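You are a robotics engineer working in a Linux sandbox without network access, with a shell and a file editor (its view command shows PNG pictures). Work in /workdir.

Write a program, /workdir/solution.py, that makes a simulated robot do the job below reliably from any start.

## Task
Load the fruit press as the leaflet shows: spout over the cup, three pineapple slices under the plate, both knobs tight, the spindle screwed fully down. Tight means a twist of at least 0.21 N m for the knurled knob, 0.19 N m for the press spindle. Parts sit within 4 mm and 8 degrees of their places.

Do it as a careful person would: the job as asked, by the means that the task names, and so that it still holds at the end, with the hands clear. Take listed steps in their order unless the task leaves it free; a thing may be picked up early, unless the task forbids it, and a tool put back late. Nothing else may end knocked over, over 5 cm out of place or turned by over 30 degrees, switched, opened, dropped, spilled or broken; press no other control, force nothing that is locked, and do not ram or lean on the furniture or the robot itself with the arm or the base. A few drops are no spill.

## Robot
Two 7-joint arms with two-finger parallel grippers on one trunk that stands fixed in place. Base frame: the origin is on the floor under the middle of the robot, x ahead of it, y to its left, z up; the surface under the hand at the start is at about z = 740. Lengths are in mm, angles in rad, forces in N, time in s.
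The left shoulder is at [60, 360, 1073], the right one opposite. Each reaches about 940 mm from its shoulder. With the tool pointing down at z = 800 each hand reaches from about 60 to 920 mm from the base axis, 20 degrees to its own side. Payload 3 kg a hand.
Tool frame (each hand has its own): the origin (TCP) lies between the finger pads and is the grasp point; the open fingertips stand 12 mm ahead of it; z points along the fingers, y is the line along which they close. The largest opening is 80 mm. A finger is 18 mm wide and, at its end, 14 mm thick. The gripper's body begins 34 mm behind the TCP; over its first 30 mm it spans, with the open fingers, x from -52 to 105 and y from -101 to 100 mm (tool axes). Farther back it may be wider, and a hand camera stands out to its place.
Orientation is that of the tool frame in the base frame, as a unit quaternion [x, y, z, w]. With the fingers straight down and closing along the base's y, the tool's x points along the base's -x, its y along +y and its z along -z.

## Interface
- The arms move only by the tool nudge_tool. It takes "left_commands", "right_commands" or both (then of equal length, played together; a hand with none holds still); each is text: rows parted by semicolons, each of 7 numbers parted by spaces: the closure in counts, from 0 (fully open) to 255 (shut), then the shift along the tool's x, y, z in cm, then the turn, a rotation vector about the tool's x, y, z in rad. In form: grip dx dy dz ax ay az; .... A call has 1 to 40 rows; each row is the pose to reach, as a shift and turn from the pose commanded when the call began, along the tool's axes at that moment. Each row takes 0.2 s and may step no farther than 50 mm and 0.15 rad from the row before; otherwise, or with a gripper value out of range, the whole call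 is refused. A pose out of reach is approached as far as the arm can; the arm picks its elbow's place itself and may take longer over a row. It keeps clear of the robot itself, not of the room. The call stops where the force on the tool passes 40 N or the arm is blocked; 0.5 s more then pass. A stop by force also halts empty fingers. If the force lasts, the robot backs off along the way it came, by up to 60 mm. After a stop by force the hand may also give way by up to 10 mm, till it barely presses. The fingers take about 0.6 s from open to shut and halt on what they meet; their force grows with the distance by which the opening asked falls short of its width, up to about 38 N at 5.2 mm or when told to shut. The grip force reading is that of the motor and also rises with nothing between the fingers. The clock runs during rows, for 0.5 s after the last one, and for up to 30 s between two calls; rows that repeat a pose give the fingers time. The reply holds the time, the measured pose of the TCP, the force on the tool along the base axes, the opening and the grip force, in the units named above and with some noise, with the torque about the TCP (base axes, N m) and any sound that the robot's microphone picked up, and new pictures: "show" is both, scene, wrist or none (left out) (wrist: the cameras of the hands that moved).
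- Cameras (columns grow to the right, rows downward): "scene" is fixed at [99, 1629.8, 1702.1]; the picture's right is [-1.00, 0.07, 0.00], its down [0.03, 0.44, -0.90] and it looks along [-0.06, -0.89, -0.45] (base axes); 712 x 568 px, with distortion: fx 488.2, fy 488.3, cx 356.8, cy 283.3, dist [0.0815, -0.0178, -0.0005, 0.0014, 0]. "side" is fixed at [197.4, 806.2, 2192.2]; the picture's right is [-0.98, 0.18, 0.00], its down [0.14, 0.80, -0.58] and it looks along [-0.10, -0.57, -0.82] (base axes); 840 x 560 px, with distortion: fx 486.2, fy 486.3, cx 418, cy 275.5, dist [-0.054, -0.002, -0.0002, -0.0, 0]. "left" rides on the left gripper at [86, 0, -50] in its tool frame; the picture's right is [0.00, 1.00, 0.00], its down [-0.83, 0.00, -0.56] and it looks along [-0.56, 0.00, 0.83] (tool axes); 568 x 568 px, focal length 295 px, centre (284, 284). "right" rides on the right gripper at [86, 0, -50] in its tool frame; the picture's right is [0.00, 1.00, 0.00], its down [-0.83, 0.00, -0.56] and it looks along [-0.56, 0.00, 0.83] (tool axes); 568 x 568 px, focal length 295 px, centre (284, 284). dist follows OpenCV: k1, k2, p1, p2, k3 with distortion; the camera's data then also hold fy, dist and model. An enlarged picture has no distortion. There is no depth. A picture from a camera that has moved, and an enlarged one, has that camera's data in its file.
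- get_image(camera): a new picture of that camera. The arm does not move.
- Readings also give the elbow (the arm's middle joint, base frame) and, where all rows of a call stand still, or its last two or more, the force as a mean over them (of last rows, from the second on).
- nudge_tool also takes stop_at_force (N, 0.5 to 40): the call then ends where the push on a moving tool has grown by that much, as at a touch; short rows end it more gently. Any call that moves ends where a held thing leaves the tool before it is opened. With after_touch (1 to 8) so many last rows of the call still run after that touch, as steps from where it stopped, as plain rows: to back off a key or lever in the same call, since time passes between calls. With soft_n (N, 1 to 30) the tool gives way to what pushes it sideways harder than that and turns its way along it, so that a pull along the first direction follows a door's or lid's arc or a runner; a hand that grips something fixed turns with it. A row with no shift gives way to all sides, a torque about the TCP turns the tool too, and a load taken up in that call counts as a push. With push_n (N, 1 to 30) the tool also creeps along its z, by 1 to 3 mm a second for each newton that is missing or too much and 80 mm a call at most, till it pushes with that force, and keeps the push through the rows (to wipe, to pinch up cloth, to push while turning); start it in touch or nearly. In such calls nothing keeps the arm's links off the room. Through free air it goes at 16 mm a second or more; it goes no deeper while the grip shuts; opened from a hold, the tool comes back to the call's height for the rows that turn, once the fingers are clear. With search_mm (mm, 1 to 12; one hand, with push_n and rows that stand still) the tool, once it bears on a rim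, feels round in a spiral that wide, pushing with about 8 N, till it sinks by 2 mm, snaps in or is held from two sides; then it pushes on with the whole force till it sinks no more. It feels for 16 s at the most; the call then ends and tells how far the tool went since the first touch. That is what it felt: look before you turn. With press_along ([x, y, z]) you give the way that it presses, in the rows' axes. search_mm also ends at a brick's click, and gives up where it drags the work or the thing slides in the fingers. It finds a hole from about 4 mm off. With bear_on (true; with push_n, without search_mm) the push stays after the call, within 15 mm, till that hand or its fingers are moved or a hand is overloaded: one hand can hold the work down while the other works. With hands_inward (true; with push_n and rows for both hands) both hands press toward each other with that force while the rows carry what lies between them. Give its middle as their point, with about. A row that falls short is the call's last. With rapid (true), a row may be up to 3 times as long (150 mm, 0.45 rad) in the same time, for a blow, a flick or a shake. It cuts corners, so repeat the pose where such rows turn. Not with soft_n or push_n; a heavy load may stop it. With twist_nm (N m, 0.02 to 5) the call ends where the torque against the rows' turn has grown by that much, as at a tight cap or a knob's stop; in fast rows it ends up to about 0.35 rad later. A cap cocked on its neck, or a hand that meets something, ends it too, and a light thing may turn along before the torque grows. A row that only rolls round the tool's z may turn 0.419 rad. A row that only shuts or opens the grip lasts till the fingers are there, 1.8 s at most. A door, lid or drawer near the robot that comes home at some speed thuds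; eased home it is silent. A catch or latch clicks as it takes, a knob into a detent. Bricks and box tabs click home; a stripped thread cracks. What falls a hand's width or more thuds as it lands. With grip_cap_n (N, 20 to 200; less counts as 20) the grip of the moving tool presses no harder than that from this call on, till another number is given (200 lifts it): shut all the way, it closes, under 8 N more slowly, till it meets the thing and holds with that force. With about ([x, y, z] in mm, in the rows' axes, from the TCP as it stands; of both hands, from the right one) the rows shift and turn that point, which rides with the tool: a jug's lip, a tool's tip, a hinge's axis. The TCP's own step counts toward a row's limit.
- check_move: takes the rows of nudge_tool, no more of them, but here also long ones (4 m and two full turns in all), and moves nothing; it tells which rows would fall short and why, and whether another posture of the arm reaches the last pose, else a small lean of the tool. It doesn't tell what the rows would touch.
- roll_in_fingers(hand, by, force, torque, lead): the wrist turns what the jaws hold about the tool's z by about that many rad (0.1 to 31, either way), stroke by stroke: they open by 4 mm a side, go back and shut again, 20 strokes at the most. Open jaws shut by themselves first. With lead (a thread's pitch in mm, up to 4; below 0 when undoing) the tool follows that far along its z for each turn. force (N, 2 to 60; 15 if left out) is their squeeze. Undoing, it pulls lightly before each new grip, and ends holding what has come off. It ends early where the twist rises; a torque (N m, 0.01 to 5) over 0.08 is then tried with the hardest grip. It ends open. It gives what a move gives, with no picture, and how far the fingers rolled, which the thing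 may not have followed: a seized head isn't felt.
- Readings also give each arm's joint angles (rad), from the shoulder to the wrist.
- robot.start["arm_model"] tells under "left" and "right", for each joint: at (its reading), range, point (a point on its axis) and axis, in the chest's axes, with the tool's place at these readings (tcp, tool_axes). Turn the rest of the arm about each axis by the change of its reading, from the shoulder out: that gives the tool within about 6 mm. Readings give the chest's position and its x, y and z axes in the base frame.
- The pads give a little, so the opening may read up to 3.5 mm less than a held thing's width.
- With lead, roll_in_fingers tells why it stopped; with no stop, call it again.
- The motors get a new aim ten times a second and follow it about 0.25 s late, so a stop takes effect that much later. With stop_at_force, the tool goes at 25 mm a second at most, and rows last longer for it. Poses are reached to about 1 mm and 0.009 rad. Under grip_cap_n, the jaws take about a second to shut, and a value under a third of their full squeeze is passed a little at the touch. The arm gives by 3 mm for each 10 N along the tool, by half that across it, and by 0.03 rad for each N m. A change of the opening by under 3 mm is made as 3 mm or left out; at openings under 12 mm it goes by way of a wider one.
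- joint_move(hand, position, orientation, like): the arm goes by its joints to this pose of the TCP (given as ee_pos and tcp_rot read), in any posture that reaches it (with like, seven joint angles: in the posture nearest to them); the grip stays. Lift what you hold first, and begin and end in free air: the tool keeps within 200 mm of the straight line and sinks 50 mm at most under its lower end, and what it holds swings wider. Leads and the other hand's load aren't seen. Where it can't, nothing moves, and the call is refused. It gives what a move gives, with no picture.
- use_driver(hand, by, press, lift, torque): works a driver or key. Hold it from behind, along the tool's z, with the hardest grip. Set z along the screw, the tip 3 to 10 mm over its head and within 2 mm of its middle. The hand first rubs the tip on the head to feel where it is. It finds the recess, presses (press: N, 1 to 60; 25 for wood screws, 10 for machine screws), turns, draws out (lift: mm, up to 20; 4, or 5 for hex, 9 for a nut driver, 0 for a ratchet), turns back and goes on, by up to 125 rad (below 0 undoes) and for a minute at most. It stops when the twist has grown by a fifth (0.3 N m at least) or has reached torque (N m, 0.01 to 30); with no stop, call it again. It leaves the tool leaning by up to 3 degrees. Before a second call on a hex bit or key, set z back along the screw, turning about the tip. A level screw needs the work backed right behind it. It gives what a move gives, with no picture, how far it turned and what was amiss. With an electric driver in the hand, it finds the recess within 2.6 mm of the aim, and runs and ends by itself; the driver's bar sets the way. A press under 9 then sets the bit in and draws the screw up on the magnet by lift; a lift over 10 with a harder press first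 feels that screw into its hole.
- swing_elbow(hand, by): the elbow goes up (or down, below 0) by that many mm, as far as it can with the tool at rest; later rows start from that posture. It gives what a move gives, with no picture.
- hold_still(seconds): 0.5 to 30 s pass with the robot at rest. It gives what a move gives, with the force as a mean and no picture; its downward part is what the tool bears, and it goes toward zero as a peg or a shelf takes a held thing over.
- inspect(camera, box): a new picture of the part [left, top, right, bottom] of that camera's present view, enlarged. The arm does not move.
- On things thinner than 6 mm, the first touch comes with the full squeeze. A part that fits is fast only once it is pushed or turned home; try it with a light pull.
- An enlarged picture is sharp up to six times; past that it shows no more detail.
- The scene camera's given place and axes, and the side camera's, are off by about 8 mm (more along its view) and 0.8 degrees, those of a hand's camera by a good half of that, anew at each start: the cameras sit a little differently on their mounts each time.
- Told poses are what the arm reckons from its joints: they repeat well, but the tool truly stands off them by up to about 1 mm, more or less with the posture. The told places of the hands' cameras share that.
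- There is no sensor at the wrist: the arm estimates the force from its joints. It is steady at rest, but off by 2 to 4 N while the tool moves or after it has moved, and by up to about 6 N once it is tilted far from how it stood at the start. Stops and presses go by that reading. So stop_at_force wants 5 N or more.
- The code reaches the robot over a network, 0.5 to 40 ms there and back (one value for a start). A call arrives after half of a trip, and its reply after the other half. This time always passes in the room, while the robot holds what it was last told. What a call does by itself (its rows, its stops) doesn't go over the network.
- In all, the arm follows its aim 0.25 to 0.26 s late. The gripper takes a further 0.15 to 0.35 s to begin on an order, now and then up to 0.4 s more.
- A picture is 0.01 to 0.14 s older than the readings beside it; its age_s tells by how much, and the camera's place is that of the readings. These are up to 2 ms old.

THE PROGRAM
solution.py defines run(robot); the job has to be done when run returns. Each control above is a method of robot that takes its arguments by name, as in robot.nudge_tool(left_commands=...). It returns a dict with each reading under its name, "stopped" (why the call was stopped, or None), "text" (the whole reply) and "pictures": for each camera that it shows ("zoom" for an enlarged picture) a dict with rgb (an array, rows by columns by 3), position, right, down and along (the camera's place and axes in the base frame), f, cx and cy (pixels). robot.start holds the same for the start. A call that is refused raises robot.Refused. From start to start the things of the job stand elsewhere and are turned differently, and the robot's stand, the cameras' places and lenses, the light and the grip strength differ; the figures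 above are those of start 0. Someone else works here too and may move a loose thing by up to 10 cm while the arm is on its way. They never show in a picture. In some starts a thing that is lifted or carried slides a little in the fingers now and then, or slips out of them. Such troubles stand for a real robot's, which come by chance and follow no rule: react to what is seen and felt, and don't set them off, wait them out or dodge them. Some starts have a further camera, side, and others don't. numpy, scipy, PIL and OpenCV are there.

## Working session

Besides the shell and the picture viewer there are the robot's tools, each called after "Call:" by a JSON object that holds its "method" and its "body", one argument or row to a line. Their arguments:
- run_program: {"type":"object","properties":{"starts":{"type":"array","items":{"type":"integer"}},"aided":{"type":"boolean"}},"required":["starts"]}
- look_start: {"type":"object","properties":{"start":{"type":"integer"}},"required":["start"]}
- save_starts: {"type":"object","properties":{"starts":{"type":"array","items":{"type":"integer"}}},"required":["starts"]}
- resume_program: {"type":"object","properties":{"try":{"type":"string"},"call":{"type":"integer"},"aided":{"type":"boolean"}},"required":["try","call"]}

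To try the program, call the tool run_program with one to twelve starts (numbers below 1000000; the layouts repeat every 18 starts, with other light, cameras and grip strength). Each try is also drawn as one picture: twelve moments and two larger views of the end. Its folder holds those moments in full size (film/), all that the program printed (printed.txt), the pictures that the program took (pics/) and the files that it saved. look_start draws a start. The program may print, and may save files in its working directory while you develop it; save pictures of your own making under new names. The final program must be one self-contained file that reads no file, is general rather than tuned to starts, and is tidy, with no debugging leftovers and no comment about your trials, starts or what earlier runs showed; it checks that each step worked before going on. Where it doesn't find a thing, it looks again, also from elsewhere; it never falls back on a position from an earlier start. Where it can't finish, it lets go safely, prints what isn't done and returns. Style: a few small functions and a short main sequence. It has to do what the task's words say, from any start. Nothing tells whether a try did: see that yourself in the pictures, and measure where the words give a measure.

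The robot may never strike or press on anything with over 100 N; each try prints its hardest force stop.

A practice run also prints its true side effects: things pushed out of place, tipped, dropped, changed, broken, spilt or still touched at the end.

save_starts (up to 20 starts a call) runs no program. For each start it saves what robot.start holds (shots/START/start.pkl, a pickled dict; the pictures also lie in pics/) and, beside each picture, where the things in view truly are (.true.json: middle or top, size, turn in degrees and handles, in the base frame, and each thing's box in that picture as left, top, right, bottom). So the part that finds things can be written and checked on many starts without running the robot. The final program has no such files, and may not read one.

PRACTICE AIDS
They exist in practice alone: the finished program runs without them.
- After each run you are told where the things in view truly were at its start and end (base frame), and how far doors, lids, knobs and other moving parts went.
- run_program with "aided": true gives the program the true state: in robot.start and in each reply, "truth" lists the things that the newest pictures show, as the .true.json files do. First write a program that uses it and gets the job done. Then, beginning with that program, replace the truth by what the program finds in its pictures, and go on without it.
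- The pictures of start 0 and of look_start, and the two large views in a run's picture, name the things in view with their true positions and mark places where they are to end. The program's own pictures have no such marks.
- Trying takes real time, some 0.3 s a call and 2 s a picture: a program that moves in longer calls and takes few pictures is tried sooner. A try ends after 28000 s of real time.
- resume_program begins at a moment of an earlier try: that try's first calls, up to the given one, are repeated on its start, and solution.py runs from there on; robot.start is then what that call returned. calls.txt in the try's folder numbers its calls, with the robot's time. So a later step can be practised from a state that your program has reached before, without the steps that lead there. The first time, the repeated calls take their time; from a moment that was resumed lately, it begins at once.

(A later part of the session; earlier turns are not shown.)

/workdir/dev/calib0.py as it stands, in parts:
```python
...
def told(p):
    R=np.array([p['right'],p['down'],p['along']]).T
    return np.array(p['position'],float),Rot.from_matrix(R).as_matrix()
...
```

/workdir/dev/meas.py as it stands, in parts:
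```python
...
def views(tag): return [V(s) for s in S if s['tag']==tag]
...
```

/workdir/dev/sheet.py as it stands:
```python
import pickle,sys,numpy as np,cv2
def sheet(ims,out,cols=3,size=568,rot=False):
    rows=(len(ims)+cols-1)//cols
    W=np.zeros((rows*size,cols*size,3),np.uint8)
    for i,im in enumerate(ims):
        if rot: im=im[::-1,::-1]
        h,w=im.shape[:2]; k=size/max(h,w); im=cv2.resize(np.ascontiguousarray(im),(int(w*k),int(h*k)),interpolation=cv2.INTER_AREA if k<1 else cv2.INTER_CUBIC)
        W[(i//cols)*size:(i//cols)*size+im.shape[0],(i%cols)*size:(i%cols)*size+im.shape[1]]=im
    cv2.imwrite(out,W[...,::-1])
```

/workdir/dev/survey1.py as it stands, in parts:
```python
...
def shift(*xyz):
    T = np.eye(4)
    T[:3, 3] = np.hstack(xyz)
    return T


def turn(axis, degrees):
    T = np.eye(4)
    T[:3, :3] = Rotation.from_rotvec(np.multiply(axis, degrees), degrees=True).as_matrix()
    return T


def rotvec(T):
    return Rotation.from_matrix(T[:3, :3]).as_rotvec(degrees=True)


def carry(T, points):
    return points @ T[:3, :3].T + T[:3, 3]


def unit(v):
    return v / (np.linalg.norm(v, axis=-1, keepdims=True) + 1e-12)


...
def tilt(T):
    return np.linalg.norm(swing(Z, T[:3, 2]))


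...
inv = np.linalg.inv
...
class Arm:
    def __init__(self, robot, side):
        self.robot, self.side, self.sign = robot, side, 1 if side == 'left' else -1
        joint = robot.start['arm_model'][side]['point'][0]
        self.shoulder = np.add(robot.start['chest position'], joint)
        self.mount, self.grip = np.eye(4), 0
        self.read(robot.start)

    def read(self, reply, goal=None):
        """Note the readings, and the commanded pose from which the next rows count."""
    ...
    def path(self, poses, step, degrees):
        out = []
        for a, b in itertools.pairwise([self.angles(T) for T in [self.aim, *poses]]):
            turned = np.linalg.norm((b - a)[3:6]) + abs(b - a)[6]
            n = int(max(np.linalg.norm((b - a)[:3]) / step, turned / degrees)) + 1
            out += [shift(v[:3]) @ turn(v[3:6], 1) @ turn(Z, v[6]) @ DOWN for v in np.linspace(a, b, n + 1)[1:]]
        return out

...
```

```bash
cd /workdir && cat > src/b_shapes.py <<'EOF'


# ---------------------------------------------------------------- shapes

class Prism:
    """The hull of some circles (x, y, radius), from height low to high; flat ones are mere outlines."""

    def __init__(self, low, high, *circles):
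        ring = np.exp(2j * np.pi * (np.arange(40) + .5) / 40)
        spots = np.concatenate([x + 1j * y + r * ring for x, y, r in circles])
        corners = spots[cv2.convexHull(np.float32(np.c_[spots.real, spots.imag]), returnPoints=False)[:, 0]]
        sides = np.roll(corners, -1) - corners
        self.low, self.high, self.corners = low, high, np.c_[corners.real, corners.imag, 0 * sides.real]
        self.normals = np.r_[unit(np.c_[sides.imag, -sides.real, 0 * sides.real]), [Z, -Z]]
        self.limits = np.r_[(self.normals[:-2] * self.corners).sum(1), high, -low]
        run = np.r_[0, np.cumsum(abs(sides))]
        line = np.interp(np.linspace(0, run[-1], int(5 * run[-1] ** .5), False), run, np.r_[corners, corners[0]])
        ahead = np.roll(line, -1) - np.roll(line, 1)
        self.points = np.vstack([np.c_[line.real, line.imag, 0 * line.real + z] for z in {low, high}])
        self.tangents = np.vstack([unit(np.c_[ahead.real, ahead.imag, 0 * line.real]) for z in {low, high}])

    def sides(self, eye):
        """Points on the two upright lines of the silhouette."""
        facing = self.normals[:-2] @ eye > self.limits[:-2]
        heights = np.linspace(self.low, self.high, int(1.5 * (self.high - self.low) ** .5) + 2)[1:-1]
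        return (self.corners[facing != np.roll(facing, 1), None] + np.outer(heights, Z)).reshape(-1, 3)

    def entry(self, starts, ways, margin):
        """How far the rays run till they meet the prism, grown by the margin."""
        rate = ways @ self.normals.T + 1e-9
        t = (self.limits + margin - starts @ self.normals.T) / rate
        near = np.where(rate < 0, t, 0).max(1)
        return np.where(near < np.where(rate > 0, t, np.inf).min(1), near, np.inf)


def disc(low, high, radius, x=0, y=0):
    return Prism(low, high, (x, y, radius))


def block(low, high, xs, ys, radius=.5):
    inner = lambda a, b: (min(a, b) + radius, max(a, b) - radius)
    return Prism(low, high, *[(x, y, radius) for x in inner(*xs) for y in inner(*ys)])


class Kind:
    """A sort of thing. Its key point has the colour, is where the fingers take it, and rests at the
    heights that `rests` gives for each tilt; `period` is the turn after which it looks the same."""

    def __init__(self, name, prisms, key=(0, 0, 0), width=0, colour=None, rests=None, period=0):
        self.name, self.prisms, self.key, self.width = name, prisms, np.array(key, float), width
        self.colour, self.rests, self.period = colour, rests or {0: key[2]}, period
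        self.points = np.vstack([p.points for p in prisms])
        self.tangents = np.vstack([p.tangents for p in prisms])
        self.solids = [p for p in prisms if p.high > p.low]
        self.middle = (self.points.min(0) + self.points.max(0)) / 2
        self.size = np.linalg.norm(self.points - self.middle, axis=1).max()


class Thing:
    def __init__(self, kind, pose):
        self.kind, self.pose, self.score = kind, pose, 0

    @property
    def key(self):
        return carry(self.pose, self.kind.key)

    def entry(self, starts, ways, margin=0):
        starts, ways = carry(inv(self.pose), starts), np.broadcast_to(ways @ self.pose[:3, :3], starts.shape)
        near = np.linalg.norm(np.cross(self.kind.middle - starts, ways), axis=1) < self.kind.size + 2 * abs(margin)
        out = np.full(len(starts), np.inf)
        if near.any():
            out[near] = np.min([p.entry(starts[near], ways[near], margin) for p in self.kind.solids], 0)
        return out


def entry(things, starts, ways, margin=0):
    return np.min([np.full(len(starts), np.inf)] + [t.entry(starts, ways, margin) for t in things], 0)


BOTH = (-1, 1)
FRAME = Kind('frame', [
    Prism(0, 12, *[(s * x, y, 16) for s in BOTH for x, y in ((79, -24), (79, 42), (62, 59), (33, -119))]),
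    disc(12, 48, 44), disc(48, 56, 58), disc(12, 17.5, 29.5, y=-92), disc(17.5, 17.5, 26.4, y=-92),
    *[disc(56, 64, 3.5, 54 * np.cos(a), 54 * np.sin(a)) for a in np.radians([45, 135, 240, 300])],
    *[p for s in BOTH for p in (disc(12, 152, 7, 68 * s), disc(152, 177, 4, 68 * s))]],
    key=(0, 0, 56), colour='green', period=360)
TRAY = Kind('tray', [block(0, 4, (-130, 130), (-120, 120), 14), block(10, 10, (-130, 130), (-120, 120), 14)],
            key=(0, 0, 4), colour='red', period=180)
BOARD = Kind('board', [block(0, 10, (-120, 120), (-110, 110)), block(10, 50, (-20, 20), (54, 94), 2),
                       disc(50, 50, 7.8, y=74), *[block(10, 20, (s * 34, s * 42), (-24, 24)) for s in BOTH]],
             key=(0, -60, 10), colour='wood', period=360)
CUP = Kind('cup', [disc(0, 37, 25), disc(37, 40, 26), disc(40, 40, 23.3)], key=(0, 0, 36), width=51,
           rests={0: 36, 90: 26, 180: 4})
PAN = Kind('pan', [disc(0, 22, 50), disc(22, 22, 47), disc(8, 8, 29), block(0, 12, (-10.5, 10.5), (-79, -49))],
           key=(0, -64, 14), width=21, period=360)
SLEEVE = Kind('sleeve', [disc(0, 70, 34.5), disc(70, 70, 32)], key=(0, 0, 64), width=70, rests={0: 64, 90: 35})
SLICE = Kind('slice', [disc(0, 16.5, 28)], key=(0, 0, 16.5), width=54, colour='yellow')
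PLATE = Kind('plate', [disc(0, 3, 31), disc(7, 23, 11)], key=(0, 0, 22), width=21, rests={0: 22, 135: 8, 180: 1})
BAR = Kind('crossbar', [Prism(0, 14, (70, 0, 14), (-76, 6, 8), (-76, -6, 8)), disc(14, 20, 13.5), disc(20, 20, 9),
                        *[disc(14, 14, 4.6, 68 * s) for s in BOTH]], key=(0, 0, 14), width=28, period=360)
KNOB = Kind('knob', [disc(0, 7, 9), disc(7, 18, 14.4), disc(18, 18, 4.1), disc(0, 0, 4.1)], key=(0, 0, 13), width=29,
            colour='dark', rests={0: 13, 53: 14.5, 90: 14, 180: 5})
SPINDLE = Kind('spindle', [disc(0, 14, 6), disc(14, 62, 6.6), disc(62, 70, 11), disc(70, 88, 26.2), disc(88, 90, 7)],
               key=(0, 0, 79), width=54, colour='red', rests={66: 27.5, 76: 27.5, 180: 11})


def hand(width):
    fingers = [block(low, high, (-9, 9), (s * (width / 2 + inner), s * (width / 2 + outer))) for s in BOTH
               for low, high, inner, outer in ((-6, 12, 0, 14), (-15, -6, 3, 20), (-34, -15, 8, 28))]
    return Kind('hand', fingers + [
        block(-45, -34, (-21, 21), (-100, 100)), block(-112, -45, (-31, 31), (-102, 102)),
        block(-81, -45, (-52, -30), (-17, 17)), block(-158, -112, (-44, 44), (-105, 44))])
EOF
cat > src/c_vision.py <<'EOF'


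# ---------------------------------------------------------------- seeing

HUES = {'red': (0, 14, .4), 'wood': (31, 11, .25), 'yellow': (50, 12, .3), 'green': (135, 40, .12)}
FLAT, FREE = (5, 5, 1, .1, .1, 5), (5, 5, 5, 8, 8, 8)      # how far a fit may shift (mm) and turn (degrees)


class View:
    """A hand camera's picture."""

    def __init__(self, arm, picture):
        self.arm, self.rgb, self.f = arm, picture['rgb'], picture['f']
        self.centre = np.array([picture['cx'], picture['cy']]) - .5
        self.told = shift(picture['position'])
        axes = np.c_[picture['right'], picture['down'], picture['along']]
        self.told[:3, :3] = Rotation.from_matrix(axes).as_matrix()
        self.hand, self.cache = Thing(hand(arm.width), arm.pose), {}

    @property
    def pose(self):
        return self.told @ self.arm.mount

    def pixels(self, points):
        q = carry(inv(self.pose), points)
        return q[..., :2] / np.maximum(q[..., 2:], 1) * self.f + self.centre

    def scale(self, point):
        """Pixels to the mm at that point."""
        return self.f / max(carry(inv(self.pose), point)[2], 1)

    def shows(self, points, things=()):
        ways = self.pose[:3, 3] - points
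        inside = (abs(self.pixels(points) / self.rgb.shape[1::-1] - .5) < .49).all(-1)
        return inside & (entry([self.hand, *things], points, unit(ways), -.4) > np.linalg.norm(ways, axis=1))

    def edges(self, thing, others):
        """The thing's visible edge points, and the normals of the edges in the picture."""
        kind, eye = thing.kind, carry(inv(thing.pose), self.pose[:3, 3])
        sides = np.vstack([p.sides(eye) for p in kind.solids])
        points = carry(thing.pose, np.r_[kind.points, sides])
        tangents = np.r_[kind.tangents, 0 * sides + Z] @ thing.pose[:3, :3].T
        seen = self.shows(points, [thing, *others])
        along = self.pixels(points[seen] + tangents[seen]) - self.pixels(points[seen])
        return points[seen], unit(along)[:, ::-1] * [1, -1]

    def field(self, blur):
        """Strength of the edges by direction (as doubled angles), from 0 to 1, at that blur in pixels."""
        level = max(round(2 * np.log2(blur)), 0)
        if level not in self.cache:
            blur = 2 ** (level / 2)
            image = cv2.GaussianBlur(np.sqrt(np.float32(self.rgb) + 10), (0, 0), .8 * blur)
            gx, gy = (cv2.Sobel(image, -1, *d, ksize=1) * blur for d in ((1, 0), (0, 1)))
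            xx, yy, xy = (gx * gx).sum(2), (gy * gy).sum(2), (gx * gy).sum(2)
            floor = .03 + 2 * np.median((xx + yy)[::4, ::4])
            self.cache[level] = np.dstack([xx - yy, 2 * xy]) / (xx + yy + floor)[..., None]
        return self.cache[level]

    def mask(self, colour):
        if colour not in self.cache:
            flat = self.rgb[::4, ::4].reshape(-1, 3) + 1.
            grey = np.median(flat[np.ptp(flat, axis=1) <= .25 * flat.max(1)], 0)
            image = cv2.GaussianBlur(np.float32(self.rgb / grey), (0, 0), 1)
            hue, depth, light = cv2.split(cv2.cvtColor(image, cv2.COLOR_RGB2HSV))
            if colour == 'dark':
                self.cache[colour] = np.float32((light < .7) & (depth < .4))
            else:
                middle, spread, least = HUES[colour]
                self.cache[colour] = np.float32((abs((hue - middle + 180) % 360 - 180) < spread) & (depth > least))
        return self.cache[colour]


def sample(image, pixels):
    flat = np.float32(pixels).reshape(-1, 1, 2)
    parts = [cv2.remap(image, flat[i:i + 30000], None, cv2.INTER_LINEAR) for i in range(0, len(flat), 30000)]
    return np.vstack(parts).reshape(*pixels.shape[:-1], -1)


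def scores(thing, views, others, offsets=np.zeros((1, 3)), blur=.6, most=1000):
    """How well the pictures bear out the thing's edges, for each offset of it."""
    total, count = np.zeros(len(offsets)), 25
    for view in views:
        points, normals = view.edges(thing, others)
        if len(points):
            step = len(points) // most + 1
            nx, ny = normals[::step].T
            found = sample(view.field(blur * view.scale(thing.key)), view.pixels(points[::step] + offsets[:, None]))
            total += step * (found[..., 0] @ (nx * nx - ny * ny) + found[..., 1] @ (2 * nx * ny))
            count += step * len(nx)
    return total / count


def edge_rows(view, thing, others, reach):
    """For each edge point: how it moves with the thing, how far off the picture has it, and how clearly."""
    points, normals = view.edges(thing, others)
    if not len(points):
        return np.zeros((0, 8))
    scale = view.scale(thing.key)
    reach, blur = max(reach * scale, 1.5), max(reach * scale / 4, .7)
    steps = np.linspace(-reach, reach, 17)
    spots = view.pixels(points)[:, None] + steps[:, None] * normals[:, None]
    image = cv2.GaussianBlur(np.float32(view.rgb) ** .75, (0, 0), blur)
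    half = blur * .7 * normals[:, None]
    slope = np.linalg.norm(sample(image, spots + half) - sample(image, spots - half), axis=2)
    left, mid, right = slope[:, :-2], slope[:, 1:-1], slope[:, 2:]
    merit = ((mid >= left) & (mid > right)) * mid / (mid + 4) * np.exp(-(steps[1:-1] / reach) ** 2)
    best = np.arange(len(points)), merit.argmax(1)
    between = ((left - right) / np.minimum(left + right - 2 * mid, -1e-6))[best].clip(-1, 1) * reach / 16
    moves = np.stack([((view.pixels(points + d) - view.pixels(points)) * normals).sum(1) for d in np.eye(3)], 1)
    turns = np.radians(np.cross(points - thing.key, moves))
    weight = merit[best] / max(1, .4 * scale) ** 2
    off = steps[1:-1][best[1]] + between
    return np.c_[moves, turns, off, weight / (1 + (2.5 * off / reach) ** 2)]


def fit(thing, views, others, loose=FREE, reaches=(3, 2, 1.4, 1, 1), around=0):
    """Move the thing onto its edges in the pictures, after trying places that far around; gives its score."""
    others = [t for t in others if t is not thing]
    if around:
        offsets = grid(np.zeros(3), around, max(around / 10, 1))
        thing.pose = shift(offsets[scores(thing, views, others, offsets, max(around / 14, .7), 200).argmax()]) @ thing.pose
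    moved, stiff = np.zeros(6), np.diag(4 / np.square(loose))
    for reach in reaches:
        rows = np.vstack([edge_rows(view, thing, others, reach) for view in views])
        J, off, weight = rows[:, :6], rows[:, 6], rows[:, 7]
        step = np.linalg.solve(J.T * weight @ J + stiff, J.T * weight @ off - stiff @ moved)
        thing.pose = shift(thing.key + step[:3]) @ turn(step[3:], 1) @ shift(-thing.key) @ thing.pose
        moved += step
    thing.score = scores(thing, views, others)[0]
    return thing.score


def grid(middle, reach, step):
    xs, ys = (np.arange(-(r // step), r // step + 1) * step for r in np.broadcast_to(reach, 2))
    return middle + np.stack(np.meshgrid(xs, ys, [0.]), -1).reshape(-1, 3)


def nearest(views, point, count=4):
    return sorted((v for v in views if v.shows(point[None])[0]), key=lambda v: -v.scale(point))[:count]


def search(kind, views, others, middle, reach, count=1):
    """The best matches for a kind of thing that lies within reach of a place on the table."""
    step = max(kind.size / 14, 2)
    spots = grid(middle, reach, step)
    flats = [t for t in others if t.kind in (TRAY, BOARD)]
    spots[:, 2] += (12 - entry(flats, spots + 12 * Z, -Z)).clip(0)
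    spots = spots[entry([t for t in others if t not in flats], spots + 6 * Z, Z, 4) > 0]
    if kind.colour:
        spots = spots[coloured(views, spots + max(kind.rests.values()) * Z, kind.colour)]
    tiles, found = np.unique(spots[:, :2] // 120, axis=0, return_inverse=True)[1], []
    for tile in np.unique(tiles):
        here = spots[tiles == tile]
        centre = here.mean(0)
        close = nearest(views, centre)
        for lean, height in kind.rests.items():
            for heading in range(0, 360 if lean % 180 else kind.period or 1, 15 if kind is KNOB else 10):
                thing = Thing(kind, shift(centre + height * Z) @ turn(Z, heading) @ turn(Y, lean) @ shift(-kind.key))
                values = scores(thing, close, others, here - centre, .7 * step, 60)
                for _ in range(count):
                    best = values.argmax()
                    found.append((values[best], Thing(kind, shift(here[best] - centre) @ thing.pose)))
                    values[np.linalg.norm(here - here[best], axis=1) < kind.size] = -1
    found = [thing for _, thing in sorted(found, key=lambda f: -f[0])]
    tried = []
    while found and len(tried) < 5 * count:
        thing = found[0]
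        found = [t for t in found if np.linalg.norm(t.key - thing.key) > kind.size or angle(t, thing) > 25]
        close = nearest(views, thing.key, 5)
        if close:
            fit(thing, close, others, FREE, (2 * step, 1.5 * step, step, 2, 1.5, 1))
            tried.append(thing)
    chosen = []
    for thing in sorted(tried, key=lambda t: -t.score):
        if all(np.linalg.norm(thing.key - t.key) > kind.size for t in chosen):
            chosen.append(thing)
    return chosen[:count + 1]


def angle(a, b):
    """How differently two things of a kind are turned, as far as it can be seen."""
    between = inv(a.pose) @ b.pose
    return np.linalg.norm(rotvec(between)) if a.kind.period else tilt(between)


def coloured(views, points, colour):
    votes, seen = np.zeros((2, len(points)))
    for view in views:
        shown = view.shows(points)
        votes += shown * sample(view.mask(colour), view.pixels(points))[:, 0]
        seen += shown
    return votes > np.maximum(.55 * seen, min(len(views) / 2, 1.2))


def calibrate(views):
    """Find how the hand cameras sit on their mounts from features that they see from several poses.
    Gives the features' places."""
    sift, features, pairs = cv2.SIFT_create(1500, contrastThreshold=.015, enable_precise_upscale=True), [], []
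    for view in views:
        keys, marks = sift.detectAndCompute(cv2.cvtColor(view.rgb, cv2.COLOR_RGB2GRAY), None)
        features.append((np.array([[*(k.pt - view.centre) / view.f, 1] for k in keys]), marks))
    for i, j in itertools.combinations(range(len(views)), 2):
        for a, b in cv2.BFMatcher().knnMatch(features[i][1], features[j][1], k=2):
            rays = features[i][0][a.queryIdx], features[j][0][a.trainIdx]
            if a.distance < .72 * b.distance and np.linalg.norm(rays[0] - rays[1]) > .06:
                pairs.append((i, j, *rays))
    i, j, first, second = map(np.array, zip(*pairs))
    arms = list({view.arm.side: view.arm for view in views}.values())

    def rays(x):
        for arm, m in zip(arms, x.reshape(-1, 6)):
            arm.mount = shift(m[:3] * 3) @ turn(m[3:], .4)
        T = np.array([view.pose for view in views])
        a, b = np.einsum('nij,nj->ni', T[i, :3, :3], first), np.einsum('nij,nj->ni', T[j, :3, :3], second)
        return T[i, :3, 3], T[j, :3, 3] - T[i, :3, 3], a, b

    def misses(x):
        _, base, a, b = rays(x)
        na, nb = np.cross(base, a), np.cross(base, b)
        return np.r_[views[0].f * (na * b).sum(1) / np.sqrt((na * na + nb * nb).sum(1)), .3 * x]

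    x = np.zeros(6 * len(arms))
    for scale in (3, 1, .4):
        x = least_squares(misses, x, loss='cauchy', f_scale=scale).x
    start, base, a, b = rays(x)
    across = np.cross(a, b)
    places = start + a * ((np.cross(base, b) * across).sum(1) / (across * across).sum(1))[:, None]
    return places[(abs(misses(x)[:len(i)]) < 1) & (np.linalg.norm(across, axis=1) > .15)]
EOF
cat > dev/lib.py <<'EOF'
import sys,pickle,json,glob,time,os,types
sys.path.insert(0,'/workdir/dev')
from sheet import sheet
for f in sorted(glob.glob('/workdir/src/[a-e]_*.py')): exec(compile(open(f).read(),f,'exec'))
np.set_printoptions(precision=2,suppress=True,linewidth=170)
def fake(side): return types.SimpleNamespace(side=side,mount=np.eye(4))
def load(path):
    S=pickle.load(open(path,'rb')); A={s:fake(s) for s in('left','right')}; V=[]
    for s in S:
        a=A[s['side']]
        if 'pose' in s: a.pose=s['pose']; a.width=s['width']
        else: a.pose=shift(s['tcp']); a.pose[:3,:3]=s['R']; a.width=s['w']
        v=View(a,s); v.tag=s.get('tag'); V.append(v)
    return A,V
def truth(n): 
    T={}
    for f in glob.glob(f'/workdir/shots/{n%18}/pics/*.true.json')+glob.glob(f'/workdir/shots/{n%18+18}/pics/*.true.json'):
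        for t in json.load(open(f))['things']: T[(t['name'],*t['centre'])]=t
    return list(T.values())
def overlay(v,things,others=None,crop=None,k=1,handline=False):
    im=cv2.resize(v.rgb,None,fx=k,fy=k,interpolation=cv2.INTER_CUBIC) if k!=1 else v.rgb.copy()
    for t in things:
        P,N=v.edges(t,[o for o in (others if others is not None else things) if o is not t])
        for p in (v.pixels(P)+.5)*k-.5: cv2.circle(im,tuple(map(int,(p*16).round())),14,(255,0,255) if t.kind.colour!='red' else (0,255,255),-1,cv2.LINE_AA,4)
    if handline:
        for p in (v.pixels(carry(v.hand.pose,v.hand.kind.points))+.5)*k-.5:
            if abs(p).max()<3000: cv2.circle(im,tuple(map(int,(p*16).round())),12,(0,255,0),-1,cv2.LINE_AA,4)
    if crop is not None:
        c=(v.pixels(crop[0])*k).astype(int); r=int(crop[1]*v.scale(crop[0])*k)
        im=cv2.copyMakeBorder(im,r,r,r,r,cv2.BORDER_CONSTANT); c=np.clip(c,0,568*k); im=im[c[1]:c[1]+2*r,c[0]:c[0]+2*r]
    return im
def mountstr(a): return '%s %s'%(a.mount[:3,3].round(2),rotvec(a.mount).round(2))
EOF
cat > dev/t1.py <<'EOF'
from lib import *
for f in sorted(glob.glob('runs/01[45]_start*/shots.pkl')):
    A,V=load(f); t=time.time(); P=calibrate(V); t=time.time()-t
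    print(f[5:16],len(P),'%.1fs'%t,[mountstr(a) for a in A.values()])
    pickle.dump(({s:a.mount for s,a in A.items()},P),open(f.replace('shots','cal'),'wb'))
    for s,a in A.items(): calibrate([v for v in V if v.arm is a])
    z=P[(abs(P[:,2]-740)<3)&(P[:,0]>300),2]
    print('   single      ',[mountstr(a) for a in A.values()],'table',len(z),np.median(z).round(2))
EOF
python3 dev/t1.py
```

```text
014_start1/ 885 1.7s ['[-3.98 -3.32 -3.76] [ 0.13 -0.01 -0.2 ]', '[-4.95 -0.19 -5.25] [-0.43  0.29  0.02]']
   single       ['[-3.28 -4.45 -1.25] [ 0.04 -0.07 -0.31]', '[-1.92  2.44 -7.28] [-0.15 -0.06  0.05]'] table 29 740.63
014_start14 710 1.2s ['[ -2.06   0.02 -10.35] [ 0.23 -0.05 -0.25]', '[ 1.31 -0.51 -2.14] [-0.05 -0.19 -0.56]']
   single       ['[-2.08 -0.46 -9.84] [ 0.25 -0.08 -0.12]', '[ 1.25  0.26 -4.09] [ 0.01 -0.18 -0.65]'] table 23 740.22
014_start2/ 1237 1.8s ['[-3.96 -0.56  0.31] [-0.32  0.03 -0.32]', '[-0.86 -4.18  8.69] [ 0.2  -0.16  0.06]']
   single       ['[-3.8  -0.25  2.79] [-0.24 -0.02 -0.22]', '[-0.62 -4.37  7.89] [ 0.12 -0.21  0.12]'] table 21 740.27
014_start5/ 944 1.7s ['[-3.44  4.94  2.75] [-0.62 -0.17 -0.23]', '[0.35 0.03 3.35] [-0.08  0.18  0.44]']
   single       ['[-3.43  5.74  1.83] [-0.49 -0.2  -0.  ]', '[-0.24 -0.35  2.7 ] [-0.15  0.25  0.37]'] table 8 740.18
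015_start0/ 1128 1.9s ['[ 1.04 -2.63  1.29] [ 0.4  -0.58  0.56]', '[ 2.72  2.54 -0.87] [-0.45 -0.05  0.3 ]']
   single       ['[ 1.63 -4.12  2.06] [ 0.19 -0.62  0.5 ]', '[2.81 2.17 0.94] [-0.44 -0.04  0.23]'] table 14 740.85
015_start12 1003 1.9s ['[-2.28  2.83 11.28] [ 0.84  0.03 -0.32]', '[-4.25 -4.32 -1.98] [-0.18 -0.06 -0.46]']
   single       ['[-0.89  0.13 11.09] [ 0.36 -0.08 -0.42]', '[-3.81 -3.25 -1.83] [ 0.06 -0.1  -0.5 ]'] table 29 740.01
015_start13 1232 1.7s ['[ 5.32  5.02 -2.24] [ 0.31 -0.15  0.23]', '[-0.73 -3.4   4.59] [0.33 0.13 0.15]']
   single       ['[ 4.87  5.02 -2.74] [ 0.3  -0.07  0.21]', '[-0.52 -3.71  3.58] [0.28 0.11 0.08]'] table 13 740.49
015_start16 908 1.8s ['[ 6.09  1.39 -2.99] [0.04 0.04 0.17]', '[-1.43  0.17 -9.96] [ 0.39 -0.49  0.21]']
   single       ['[ 5.32  1.66 -1.12] [0.09 0.1  0.21]', '[ -2.95  -0.81 -11.29] [ 0.26 -0.36  0.18]'] table 20 740.12
015_start3/ 1237 2.0s ['[2.48 3.95 2.5 ] [-0.01  0.5   0.45]', '[ 2.08 -0.69 -2.06] [-0.8  -0.08  0.76]']
   single       ['[2.24 4.27 1.97] [0.01 0.53 0.48]', '[ 1.24 -1.27 -3.04] [-0.87  0.02  0.65]'] table 25 740.84
015_start4/ 1219 1.9s ['[ 2.15 -1.34 -1.31] [-0.02  0.01  0.58]', '[-0.53  2.88  0.77] [0.12 0.01 0.04]']
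   single       ['[ 2.3  -1.44 -0.58] [-0.05 -0.    0.48]', '[-0.78  2.76  0.7 ] [0.11 0.05 0.01]'] table 12 740.3
015_start6/ 991 1.9s ['[ -1.44  -1.86 -10.4 ] [ 0.29  0.05 -0.3 ]', '[ 1.41  3.53 -4.11] [-0.36 -0.02  0.37]']
   single       ['[ -1.26  -2.33 -10.72] [ 0.2   0.04 -0.3 ]', '[ 1.87  3.99 -2.76] [-0.26 -0.08  0.42]'] table 11 741.26
015_start7/ 885 1.7s ['[ 1.04 -3.88 -0.01] [-0.2  -0.06 -0.49]', '[ 5.7  -1.68 -6.36] [-0.03  0.22 -0.28]']
   single       ['[ 0.81 -4.15 -0.26] [-0.21 -0.03 -0.43]', '[ 6.2  -1.21 -7.72] [ 0.    0.16 -0.29]'] table 19 739.39
015_start8/ 974 1.4s ['[ 3.02 -0.6   6.99] [-0.    0.06  0.16]', '[ 1.94 -1.18 -7.72] [-0.38 -0.08  0.22]']
   single       ['[ 3.47 -0.67  5.69] [-0.    0.02  0.23]', '[ 1.34 -0.69 -7.38] [-0.3   0.02  0.18]'] table 37 741.53
015_start9/ 1584 2.3s ['[-1.7  -2.62  1.59] [-0.27 -0.45 -0.1 ]', '[-1.39 -1.9  -1.76] [ 0.62 -0.45 -0.13]']
   single       ['[-2.12 -2.93  0.98] [-0.34 -0.4  -0.08]', '[-1.51 -1.72 -2.21] [ 0.65 -0.43 -0.16]'] table 15 741.76
```

```bash
cd /workdir && ls -la . src dev runs && cat src/a_head.py src/b_shapes.py
```

```text
.:
total 48
drwxr-xr-x  8 agent agent 4096 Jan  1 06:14 .
drwxr-xr-x 22 root  root  4096 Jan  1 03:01 ..
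drwxr-xr-x  2 agent agent 4096 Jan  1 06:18 dev
drwxr-xr-x  2 agent agent 4096 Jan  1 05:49 pics
drwxr-xr-x 30 agent agent 4096 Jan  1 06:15 runs
drwxr-xr-x 38 agent agent 4096 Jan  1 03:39 shots
-rw-r--r--  1 agent agent 5504 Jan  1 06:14 solution.py
drwxr-xr-x  2 agent agent 4096 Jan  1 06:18 src
drwxr-xr-x  3 agent agent 4096 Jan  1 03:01 start0
-rw-r--r--  1 agent agent  511 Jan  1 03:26 summ.py

dev:
total 64
drwxr-xr-x 2 agent agent 4096 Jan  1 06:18 .
drwxr-xr-x 8 agent agent 4096 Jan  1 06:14 ..
-rw-r--r-- 1 agent agent  293 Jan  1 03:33 X0.pkl
-rw-r--r-- 1 agent agent 2843 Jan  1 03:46 base.py
-rw-r--r-- 1 agent agent 2376 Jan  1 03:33 calib0.py
-rw-r--r-- 1 agent agent 1918 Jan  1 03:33 calib1.py
-rw-r--r-- 1 agent agent 1875 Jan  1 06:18 lib.py
-rw-r--r-- 1 agent agent  927 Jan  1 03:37 m1.py
-rw-r--r-- 1 agent agent  274 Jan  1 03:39 m2.py
-rw-r--r-- 1 agent agent 2942 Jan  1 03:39 m3.py
-rw-r--r-- 1 agent agent  663 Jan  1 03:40 m4.py
-rw-r--r-- 1 agent agent 2384 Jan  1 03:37 meas.py
lrwxrwxrwx 1 agent agent    7 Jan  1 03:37 pics -> ../pics
lrwxrwxrwx 1 agent agent    7 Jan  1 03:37 runs -> ../runs
-rw-r--r-- 1 agent agent  516 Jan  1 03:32 sheet.py
lrwxrwxrwx 1 agent agent    8 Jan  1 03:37 shots -> ../shots
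-rw-r--r-- 1 agent agent 5650 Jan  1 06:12 survey1.py
-rw-r--r-- 1 agent agent  512 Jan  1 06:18 t1.py

runs:
total 120
drwxr-xr-x 30 agent agent 4096 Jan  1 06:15 .
drwxr-xr-x  8 agent agent 4096 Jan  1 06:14 ..
drwxr-xr-x  4 agent agent 4096 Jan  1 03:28 002_start0
drwxr-xr-x  4 agent agent 4096 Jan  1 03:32 003_start0
drwxr-xr-x  4 agent agent 4096 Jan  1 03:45 005_start0
drwxr-xr-x  4 agent agent 4096 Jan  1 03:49 006_start0
drwxr-xr-x  4 agent agent 4096 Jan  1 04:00 007_start0
drwxr-xr-x  4 agent agent 4096 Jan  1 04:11 008_start0
drwxr-xr-x  4 agent agent 4096 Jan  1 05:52 009_start0
drwxr-xr-x  4 agent agent 4096 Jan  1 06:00 010_start0
drwxr-xr-x  4 agent agent 4096 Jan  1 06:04 011_start0
drwxr-xr-x  4 agent agent 4096 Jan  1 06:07 012_start0
drwxr-xr-x  4 agent agent 4096 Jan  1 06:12 013_start1
drwxr-xr-x  4 agent agent 4096 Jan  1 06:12 013_start14
drwxr-xr-x  4 agent agent 4096 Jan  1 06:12 013_start2
drwxr-xr-x  4 agent agent 4096 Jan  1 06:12 013_start5
drwxr-xr-x  4 agent agent 4096 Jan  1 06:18 014_start1
drwxr-xr-x  4 agent agent 4096 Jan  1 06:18 014_start14
drwxr-xr-x  4 agent agent 4096 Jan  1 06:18 014_start2
drwxr-xr-x  4 agent agent 4096 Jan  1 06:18 014_start5
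drwxr-xr-x  4 agent agent 4096 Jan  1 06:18 015_start0
drwxr-xr-x  4 agent agent 4096 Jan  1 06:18 015_start12
drwxr-xr-x  4 agent agent 4096 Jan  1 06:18 015_start13
drwxr-xr-x  4 agent agent 4096 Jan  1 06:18 015_start16
drwxr-xr-x  4 agent agent 4096 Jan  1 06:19 015_start3
drwxr-xr-x  4 agent agent 4096 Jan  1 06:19 015_start4
drwxr-xr-x  4 agent agent 4096 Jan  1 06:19 015_start6
drwxr-xr-x  4 agent agent 4096 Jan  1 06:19 015_start7
drwxr-xr-x  4 agent agent 4096 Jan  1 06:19 015_start8
drwxr-xr-x  4 agent agent 4096 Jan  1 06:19 015_start9

src:
total 36
drwxr-xr-x 2 agent agent  4096 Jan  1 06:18 .
drwxr-xr-x 8 agent agent  4096 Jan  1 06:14 ..
-rw-r--r-- 1 agent agent  1628 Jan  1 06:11 a_head.py
-rw-r--r-- 1 agent agent  6472 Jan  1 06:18 b_shapes.py
-rw-r--r-- 1 agent agent 11481 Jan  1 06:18 c_vision.py
-rw-r--r-- 1 agent agent  3075 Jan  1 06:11 d_arm.py
"""Load the fruit press: cup, pan, sleeve, three slices, plate, crossbar, two knobs, spindle.

Lengths are in mm, poses are 4 x 4 matrices in the base frame. Every thing is modelled as a few
prisms, which serve both to fit it to the hand cameras' pictures and to keep the hands off it.
"""
import itertools

import cv2
import numpy as np
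from scipy.optimize import least_squares
from scipy.spatial.transform import Rotation

X, Y, Z = np.eye(3)
DOWN = np.diag([-1., 1, -1, 1])             # fingers down, camera on the robot's side
TRAVEL = 1030                               # height at which the hands cross the table


class Failed(Exception):
    """A step that can't be done."""


# ---------------------------------------------------------------- poses

def shift(*xyz):
    T = np.eye(4)
    T[:3, 3] = np.hstack(xyz)
    return T


def turn(axis, degrees):
    T = np.eye(4)
    T[:3, :3] = Rotation.from_rotvec(np.multiply(axis, degrees), degrees=True).as_matrix()
    return T


def rotvec(T):
    return Rotation.from_matrix(T[:3, :3]).as_rotvec(degrees=True)


def carry(T, points):
    return points @ T[:3, :3].T + T[:3, 3]


def unit(v):
    return v / (np.linalg.norm(v, axis=-1, keepdims=True) + 1e-12)


def swing(a, b):
    """The smallest turn that takes direction a to direction b, as a rotation vector."""
    return unit(np.cross(a, b) + 1e-9 * X) * np.degrees(np.arccos(np.clip(a @ b, -1, 1)))


def tilt(T):
    return np.linalg.norm(swing(Z, T[:3, 2]))


def bearing(v):
    return np.degrees(np.arctan2(v[1], v[0]))


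def at_height(T, z):
    return shift(0, 0, z - T[2, 3]) @ T


inv = np.linalg.inv


# ---------------------------------------------------------------- shapes

class Prism:
    """The hull of some circles (x, y, radius), from height low to high; flat ones are mere outlines."""

    def __init__(self, low, high, *circles):
        ring = np.exp(2j * np.pi * (np.arange(40) + .5) / 40)
        spots = np.concatenate([x + 1j * y + r * ring for x, y, r in circles])
        corners = spots[cv2.convexHull(np.float32(np.c_[spots.real, spots.imag]), returnPoints=False)[:, 0]]
        sides = np.roll(corners, -1) - corners
        self.low, self.high, self.corners = low, high, np.c_[corners.real, corners.imag, 0 * sides.real]
        self.normals = np.r_[unit(np.c_[sides.imag, -sides.real, 0 * sides.real]), [Z, -Z]]
        self.limits = np.r_[(self.normals[:-2] * self.corners).sum(1), high, -low]
        run = np.r_[0, np.cumsum(abs(sides))]
        line = np.interp(np.linspace(0, run[-1], int(5 * run[-1] ** .5), False), run, np.r_[corners, corners[0]])
        ahead = np.roll(line, -1) - np.roll(line, 1)
        self.points = np.vstack([np.c_[line.real, line.imag, 0 * line.real + z] for z in {low, high}])
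        self.tangents = np.vstack([unit(np.c_[ahead.real, ahead.imag, 0 * line.real]) for z in {low, high}])

    def sides(self, eye):
        """Points on the two upright lines of the silhouette."""
        facing = self.normals[:-2] @ eye > self.limits[:-2]
        heights = np.linspace(self.low, self.high, int(1.5 * (self.high - self.low) ** .5) + 2)[1:-1]
        return (self.corners[facing != np.roll(facing, 1), None] + np.outer(heights, Z)).reshape(-1, 3)

    def entry(self, starts, ways, margin):
        """How far the rays run till they meet the prism, grown by the margin."""
        rate = ways @ self.normals.T + 1e-9
        t = (self.limits + margin - starts @ self.normals.T) / rate
        near = np.where(rate < 0, t, 0).max(1)
        return np.where(near < np.where(rate > 0, t, np.inf).min(1), near, np.inf)


def disc(low, high, radius, x=0, y=0):
    return Prism(low, high, (x, y, radius))


def block(low, high, xs, ys, radius=.5):
    inner = lambda a, b: (min(a, b) + radius, max(a, b) - radius)
    return Prism(low, high, *[(x, y, radius) for x in inner(*xs) for y in inner(*ys)])


class Kind:
    """A sort of thing. Its key point has the colour, is where the fingers take it, and rests at the
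    heights that `rests` gives for each tilt; `period` is the turn after which it looks the same."""

    def __init__(self, name, prisms, key=(0, 0, 0), width=0, colour=None, rests=None, period=0):
        self.name, self.prisms, self.key, self.width = name, prisms, np.array(key, float), width
        self.colour, self.rests, self.period = colour, rests or {0: key[2]}, period
        self.points = np.vstack([p.points for p in prisms])
        self.tangents = np.vstack([p.tangents for p in prisms])
        self.solids = [p for p in prisms if p.high > p.low]
        self.middle = (self.points.min(0) + self.points.max(0)) / 2
        self.size = np.linalg.norm(self.points - self.middle, axis=1).max()


class Thing:
    def __init__(self, kind, pose):
        self.kind, self.pose, self.score = kind, pose, 0

    @property
    def key(self):
        return carry(self.pose, self.kind.key)

    def entry(self, starts, ways, margin=0):
        starts, ways = carry(inv(self.pose), starts), np.broadcast_to(ways @ self.pose[:3, :3], starts.shape)
        near = np.linalg.norm(np.cross(self.kind.middle - starts, ways), axis=1) < self.kind.size + 2 * abs(margin)
        out = np.full(len(starts), np.inf)
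        if near.any():
            out[near] = np.min([p.entry(starts[near], ways[near], margin) for p in self.kind.solids], 0)
        return out


def entry(things, starts, ways, margin=0):
    return np.min([np.full(len(starts), np.inf)] + [t.entry(starts, ways, margin) for t in things], 0)


BOTH = (-1, 1)
FRAME = Kind('frame', [
    Prism(0, 12, *[(s * x, y, 16) for s in BOTH for x, y in ((79, -24), (79, 42), (62, 59), (33, -119))]),
    disc(12, 48, 44), disc(48, 56, 58), disc(12, 17.5, 29.5, y=-92), disc(17.5, 17.5, 26.4, y=-92),
    *[disc(56, 64, 3.5, 54 * np.cos(a), 54 * np.sin(a)) for a in np.radians([45, 135, 240, 300])],
    *[p for s in BOTH for p in (disc(12, 152, 7, 68 * s), disc(152, 177, 4, 68 * s))]],
    key=(0, 0, 56), colour='green', period=360)
TRAY = Kind('tray', [block(0, 4, (-130, 130), (-120, 120), 14), block(10, 10, (-130, 130), (-120, 120), 14)],
            key=(0, 0, 4), colour='red', period=180)
BOARD = Kind('board', [block(0, 10, (-120, 120), (-110, 110)), block(10, 50, (-20, 20), (54, 94), 2),
                       disc(50, 50, 7.8, y=74), *[block(10, 20, (s * 34, s * 42), (-24, 24)) for s in BOTH]],
             key=(0, -60, 10), colour='wood', period=360)
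CUP = Kind('cup', [disc(0, 37, 25), disc(37, 40, 26), disc(40, 40, 23.3)], key=(0, 0, 36), width=51,
           rests={0: 36, 90: 26, 180: 4})
PAN = Kind('pan', [disc(0, 22, 50), disc(22, 22, 47), disc(8, 8, 29), block(0, 12, (-10.5, 10.5), (-79, -49))],
           key=(0, -64, 14), width=21, period=360)
SLEEVE = Kind('sleeve', [disc(0, 70, 34.5), disc(70, 70, 32)], key=(0, 0, 64), width=70, rests={0: 64, 90: 35})
SLICE = Kind('slice', [disc(0, 16.5, 28)], key=(0, 0, 16.5), width=54, colour='yellow')
PLATE = Kind('plate', [disc(0, 3, 31), disc(7, 23, 11)], key=(0, 0, 22), width=21, rests={0: 22, 135: 8, 180: 1})
BAR = Kind('crossbar', [Prism(0, 14, (70, 0, 14), (-76, 6, 8), (-76, -6, 8)), disc(14, 20, 13.5), disc(20, 20, 9),
                        *[disc(14, 14, 4.6, 68 * s) for s in BOTH]], key=(0, 0, 14), width=28, period=360)
KNOB = Kind('knob', [disc(0, 7, 9), disc(7, 18, 14.4), disc(18, 18, 4.1), disc(0, 0, 4.1)], key=(0, 0, 13), width=29,
            colour='dark', rests={0: 13, 53: 14.5, 90: 14, 180: 5})
SPINDLE = Kind('spindle', [disc(0, 14, 6), disc(14, 62, 6.6), disc(62, 70, 11), disc(70, 88, 26.2), disc(88, 90, 7)],
               key=(0, 0, 79), width=54, colour='red', rests={66: 27.5, 76: 27.5, 180: 11})


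def hand(width):
    fingers = [block(low, high, (-9, 9), (s * (width / 2 + inner), s * (width / 2 + outer))) for s in BOTH
               for low, high, inner, outer in ((-6, 12, 0, 14), (-15, -6, 3, 20), (-34, -15, 8, 28))]
    return Kind('hand', fingers + [
        block(-45, -34, (-21, 21), (-100, 100)), block(-112, -45, (-31, 31), (-102, 102)),
        block(-81, -45, (-52, -30), (-17, 17)), block(-158, -112, (-44, 44), (-105, 44))])
```

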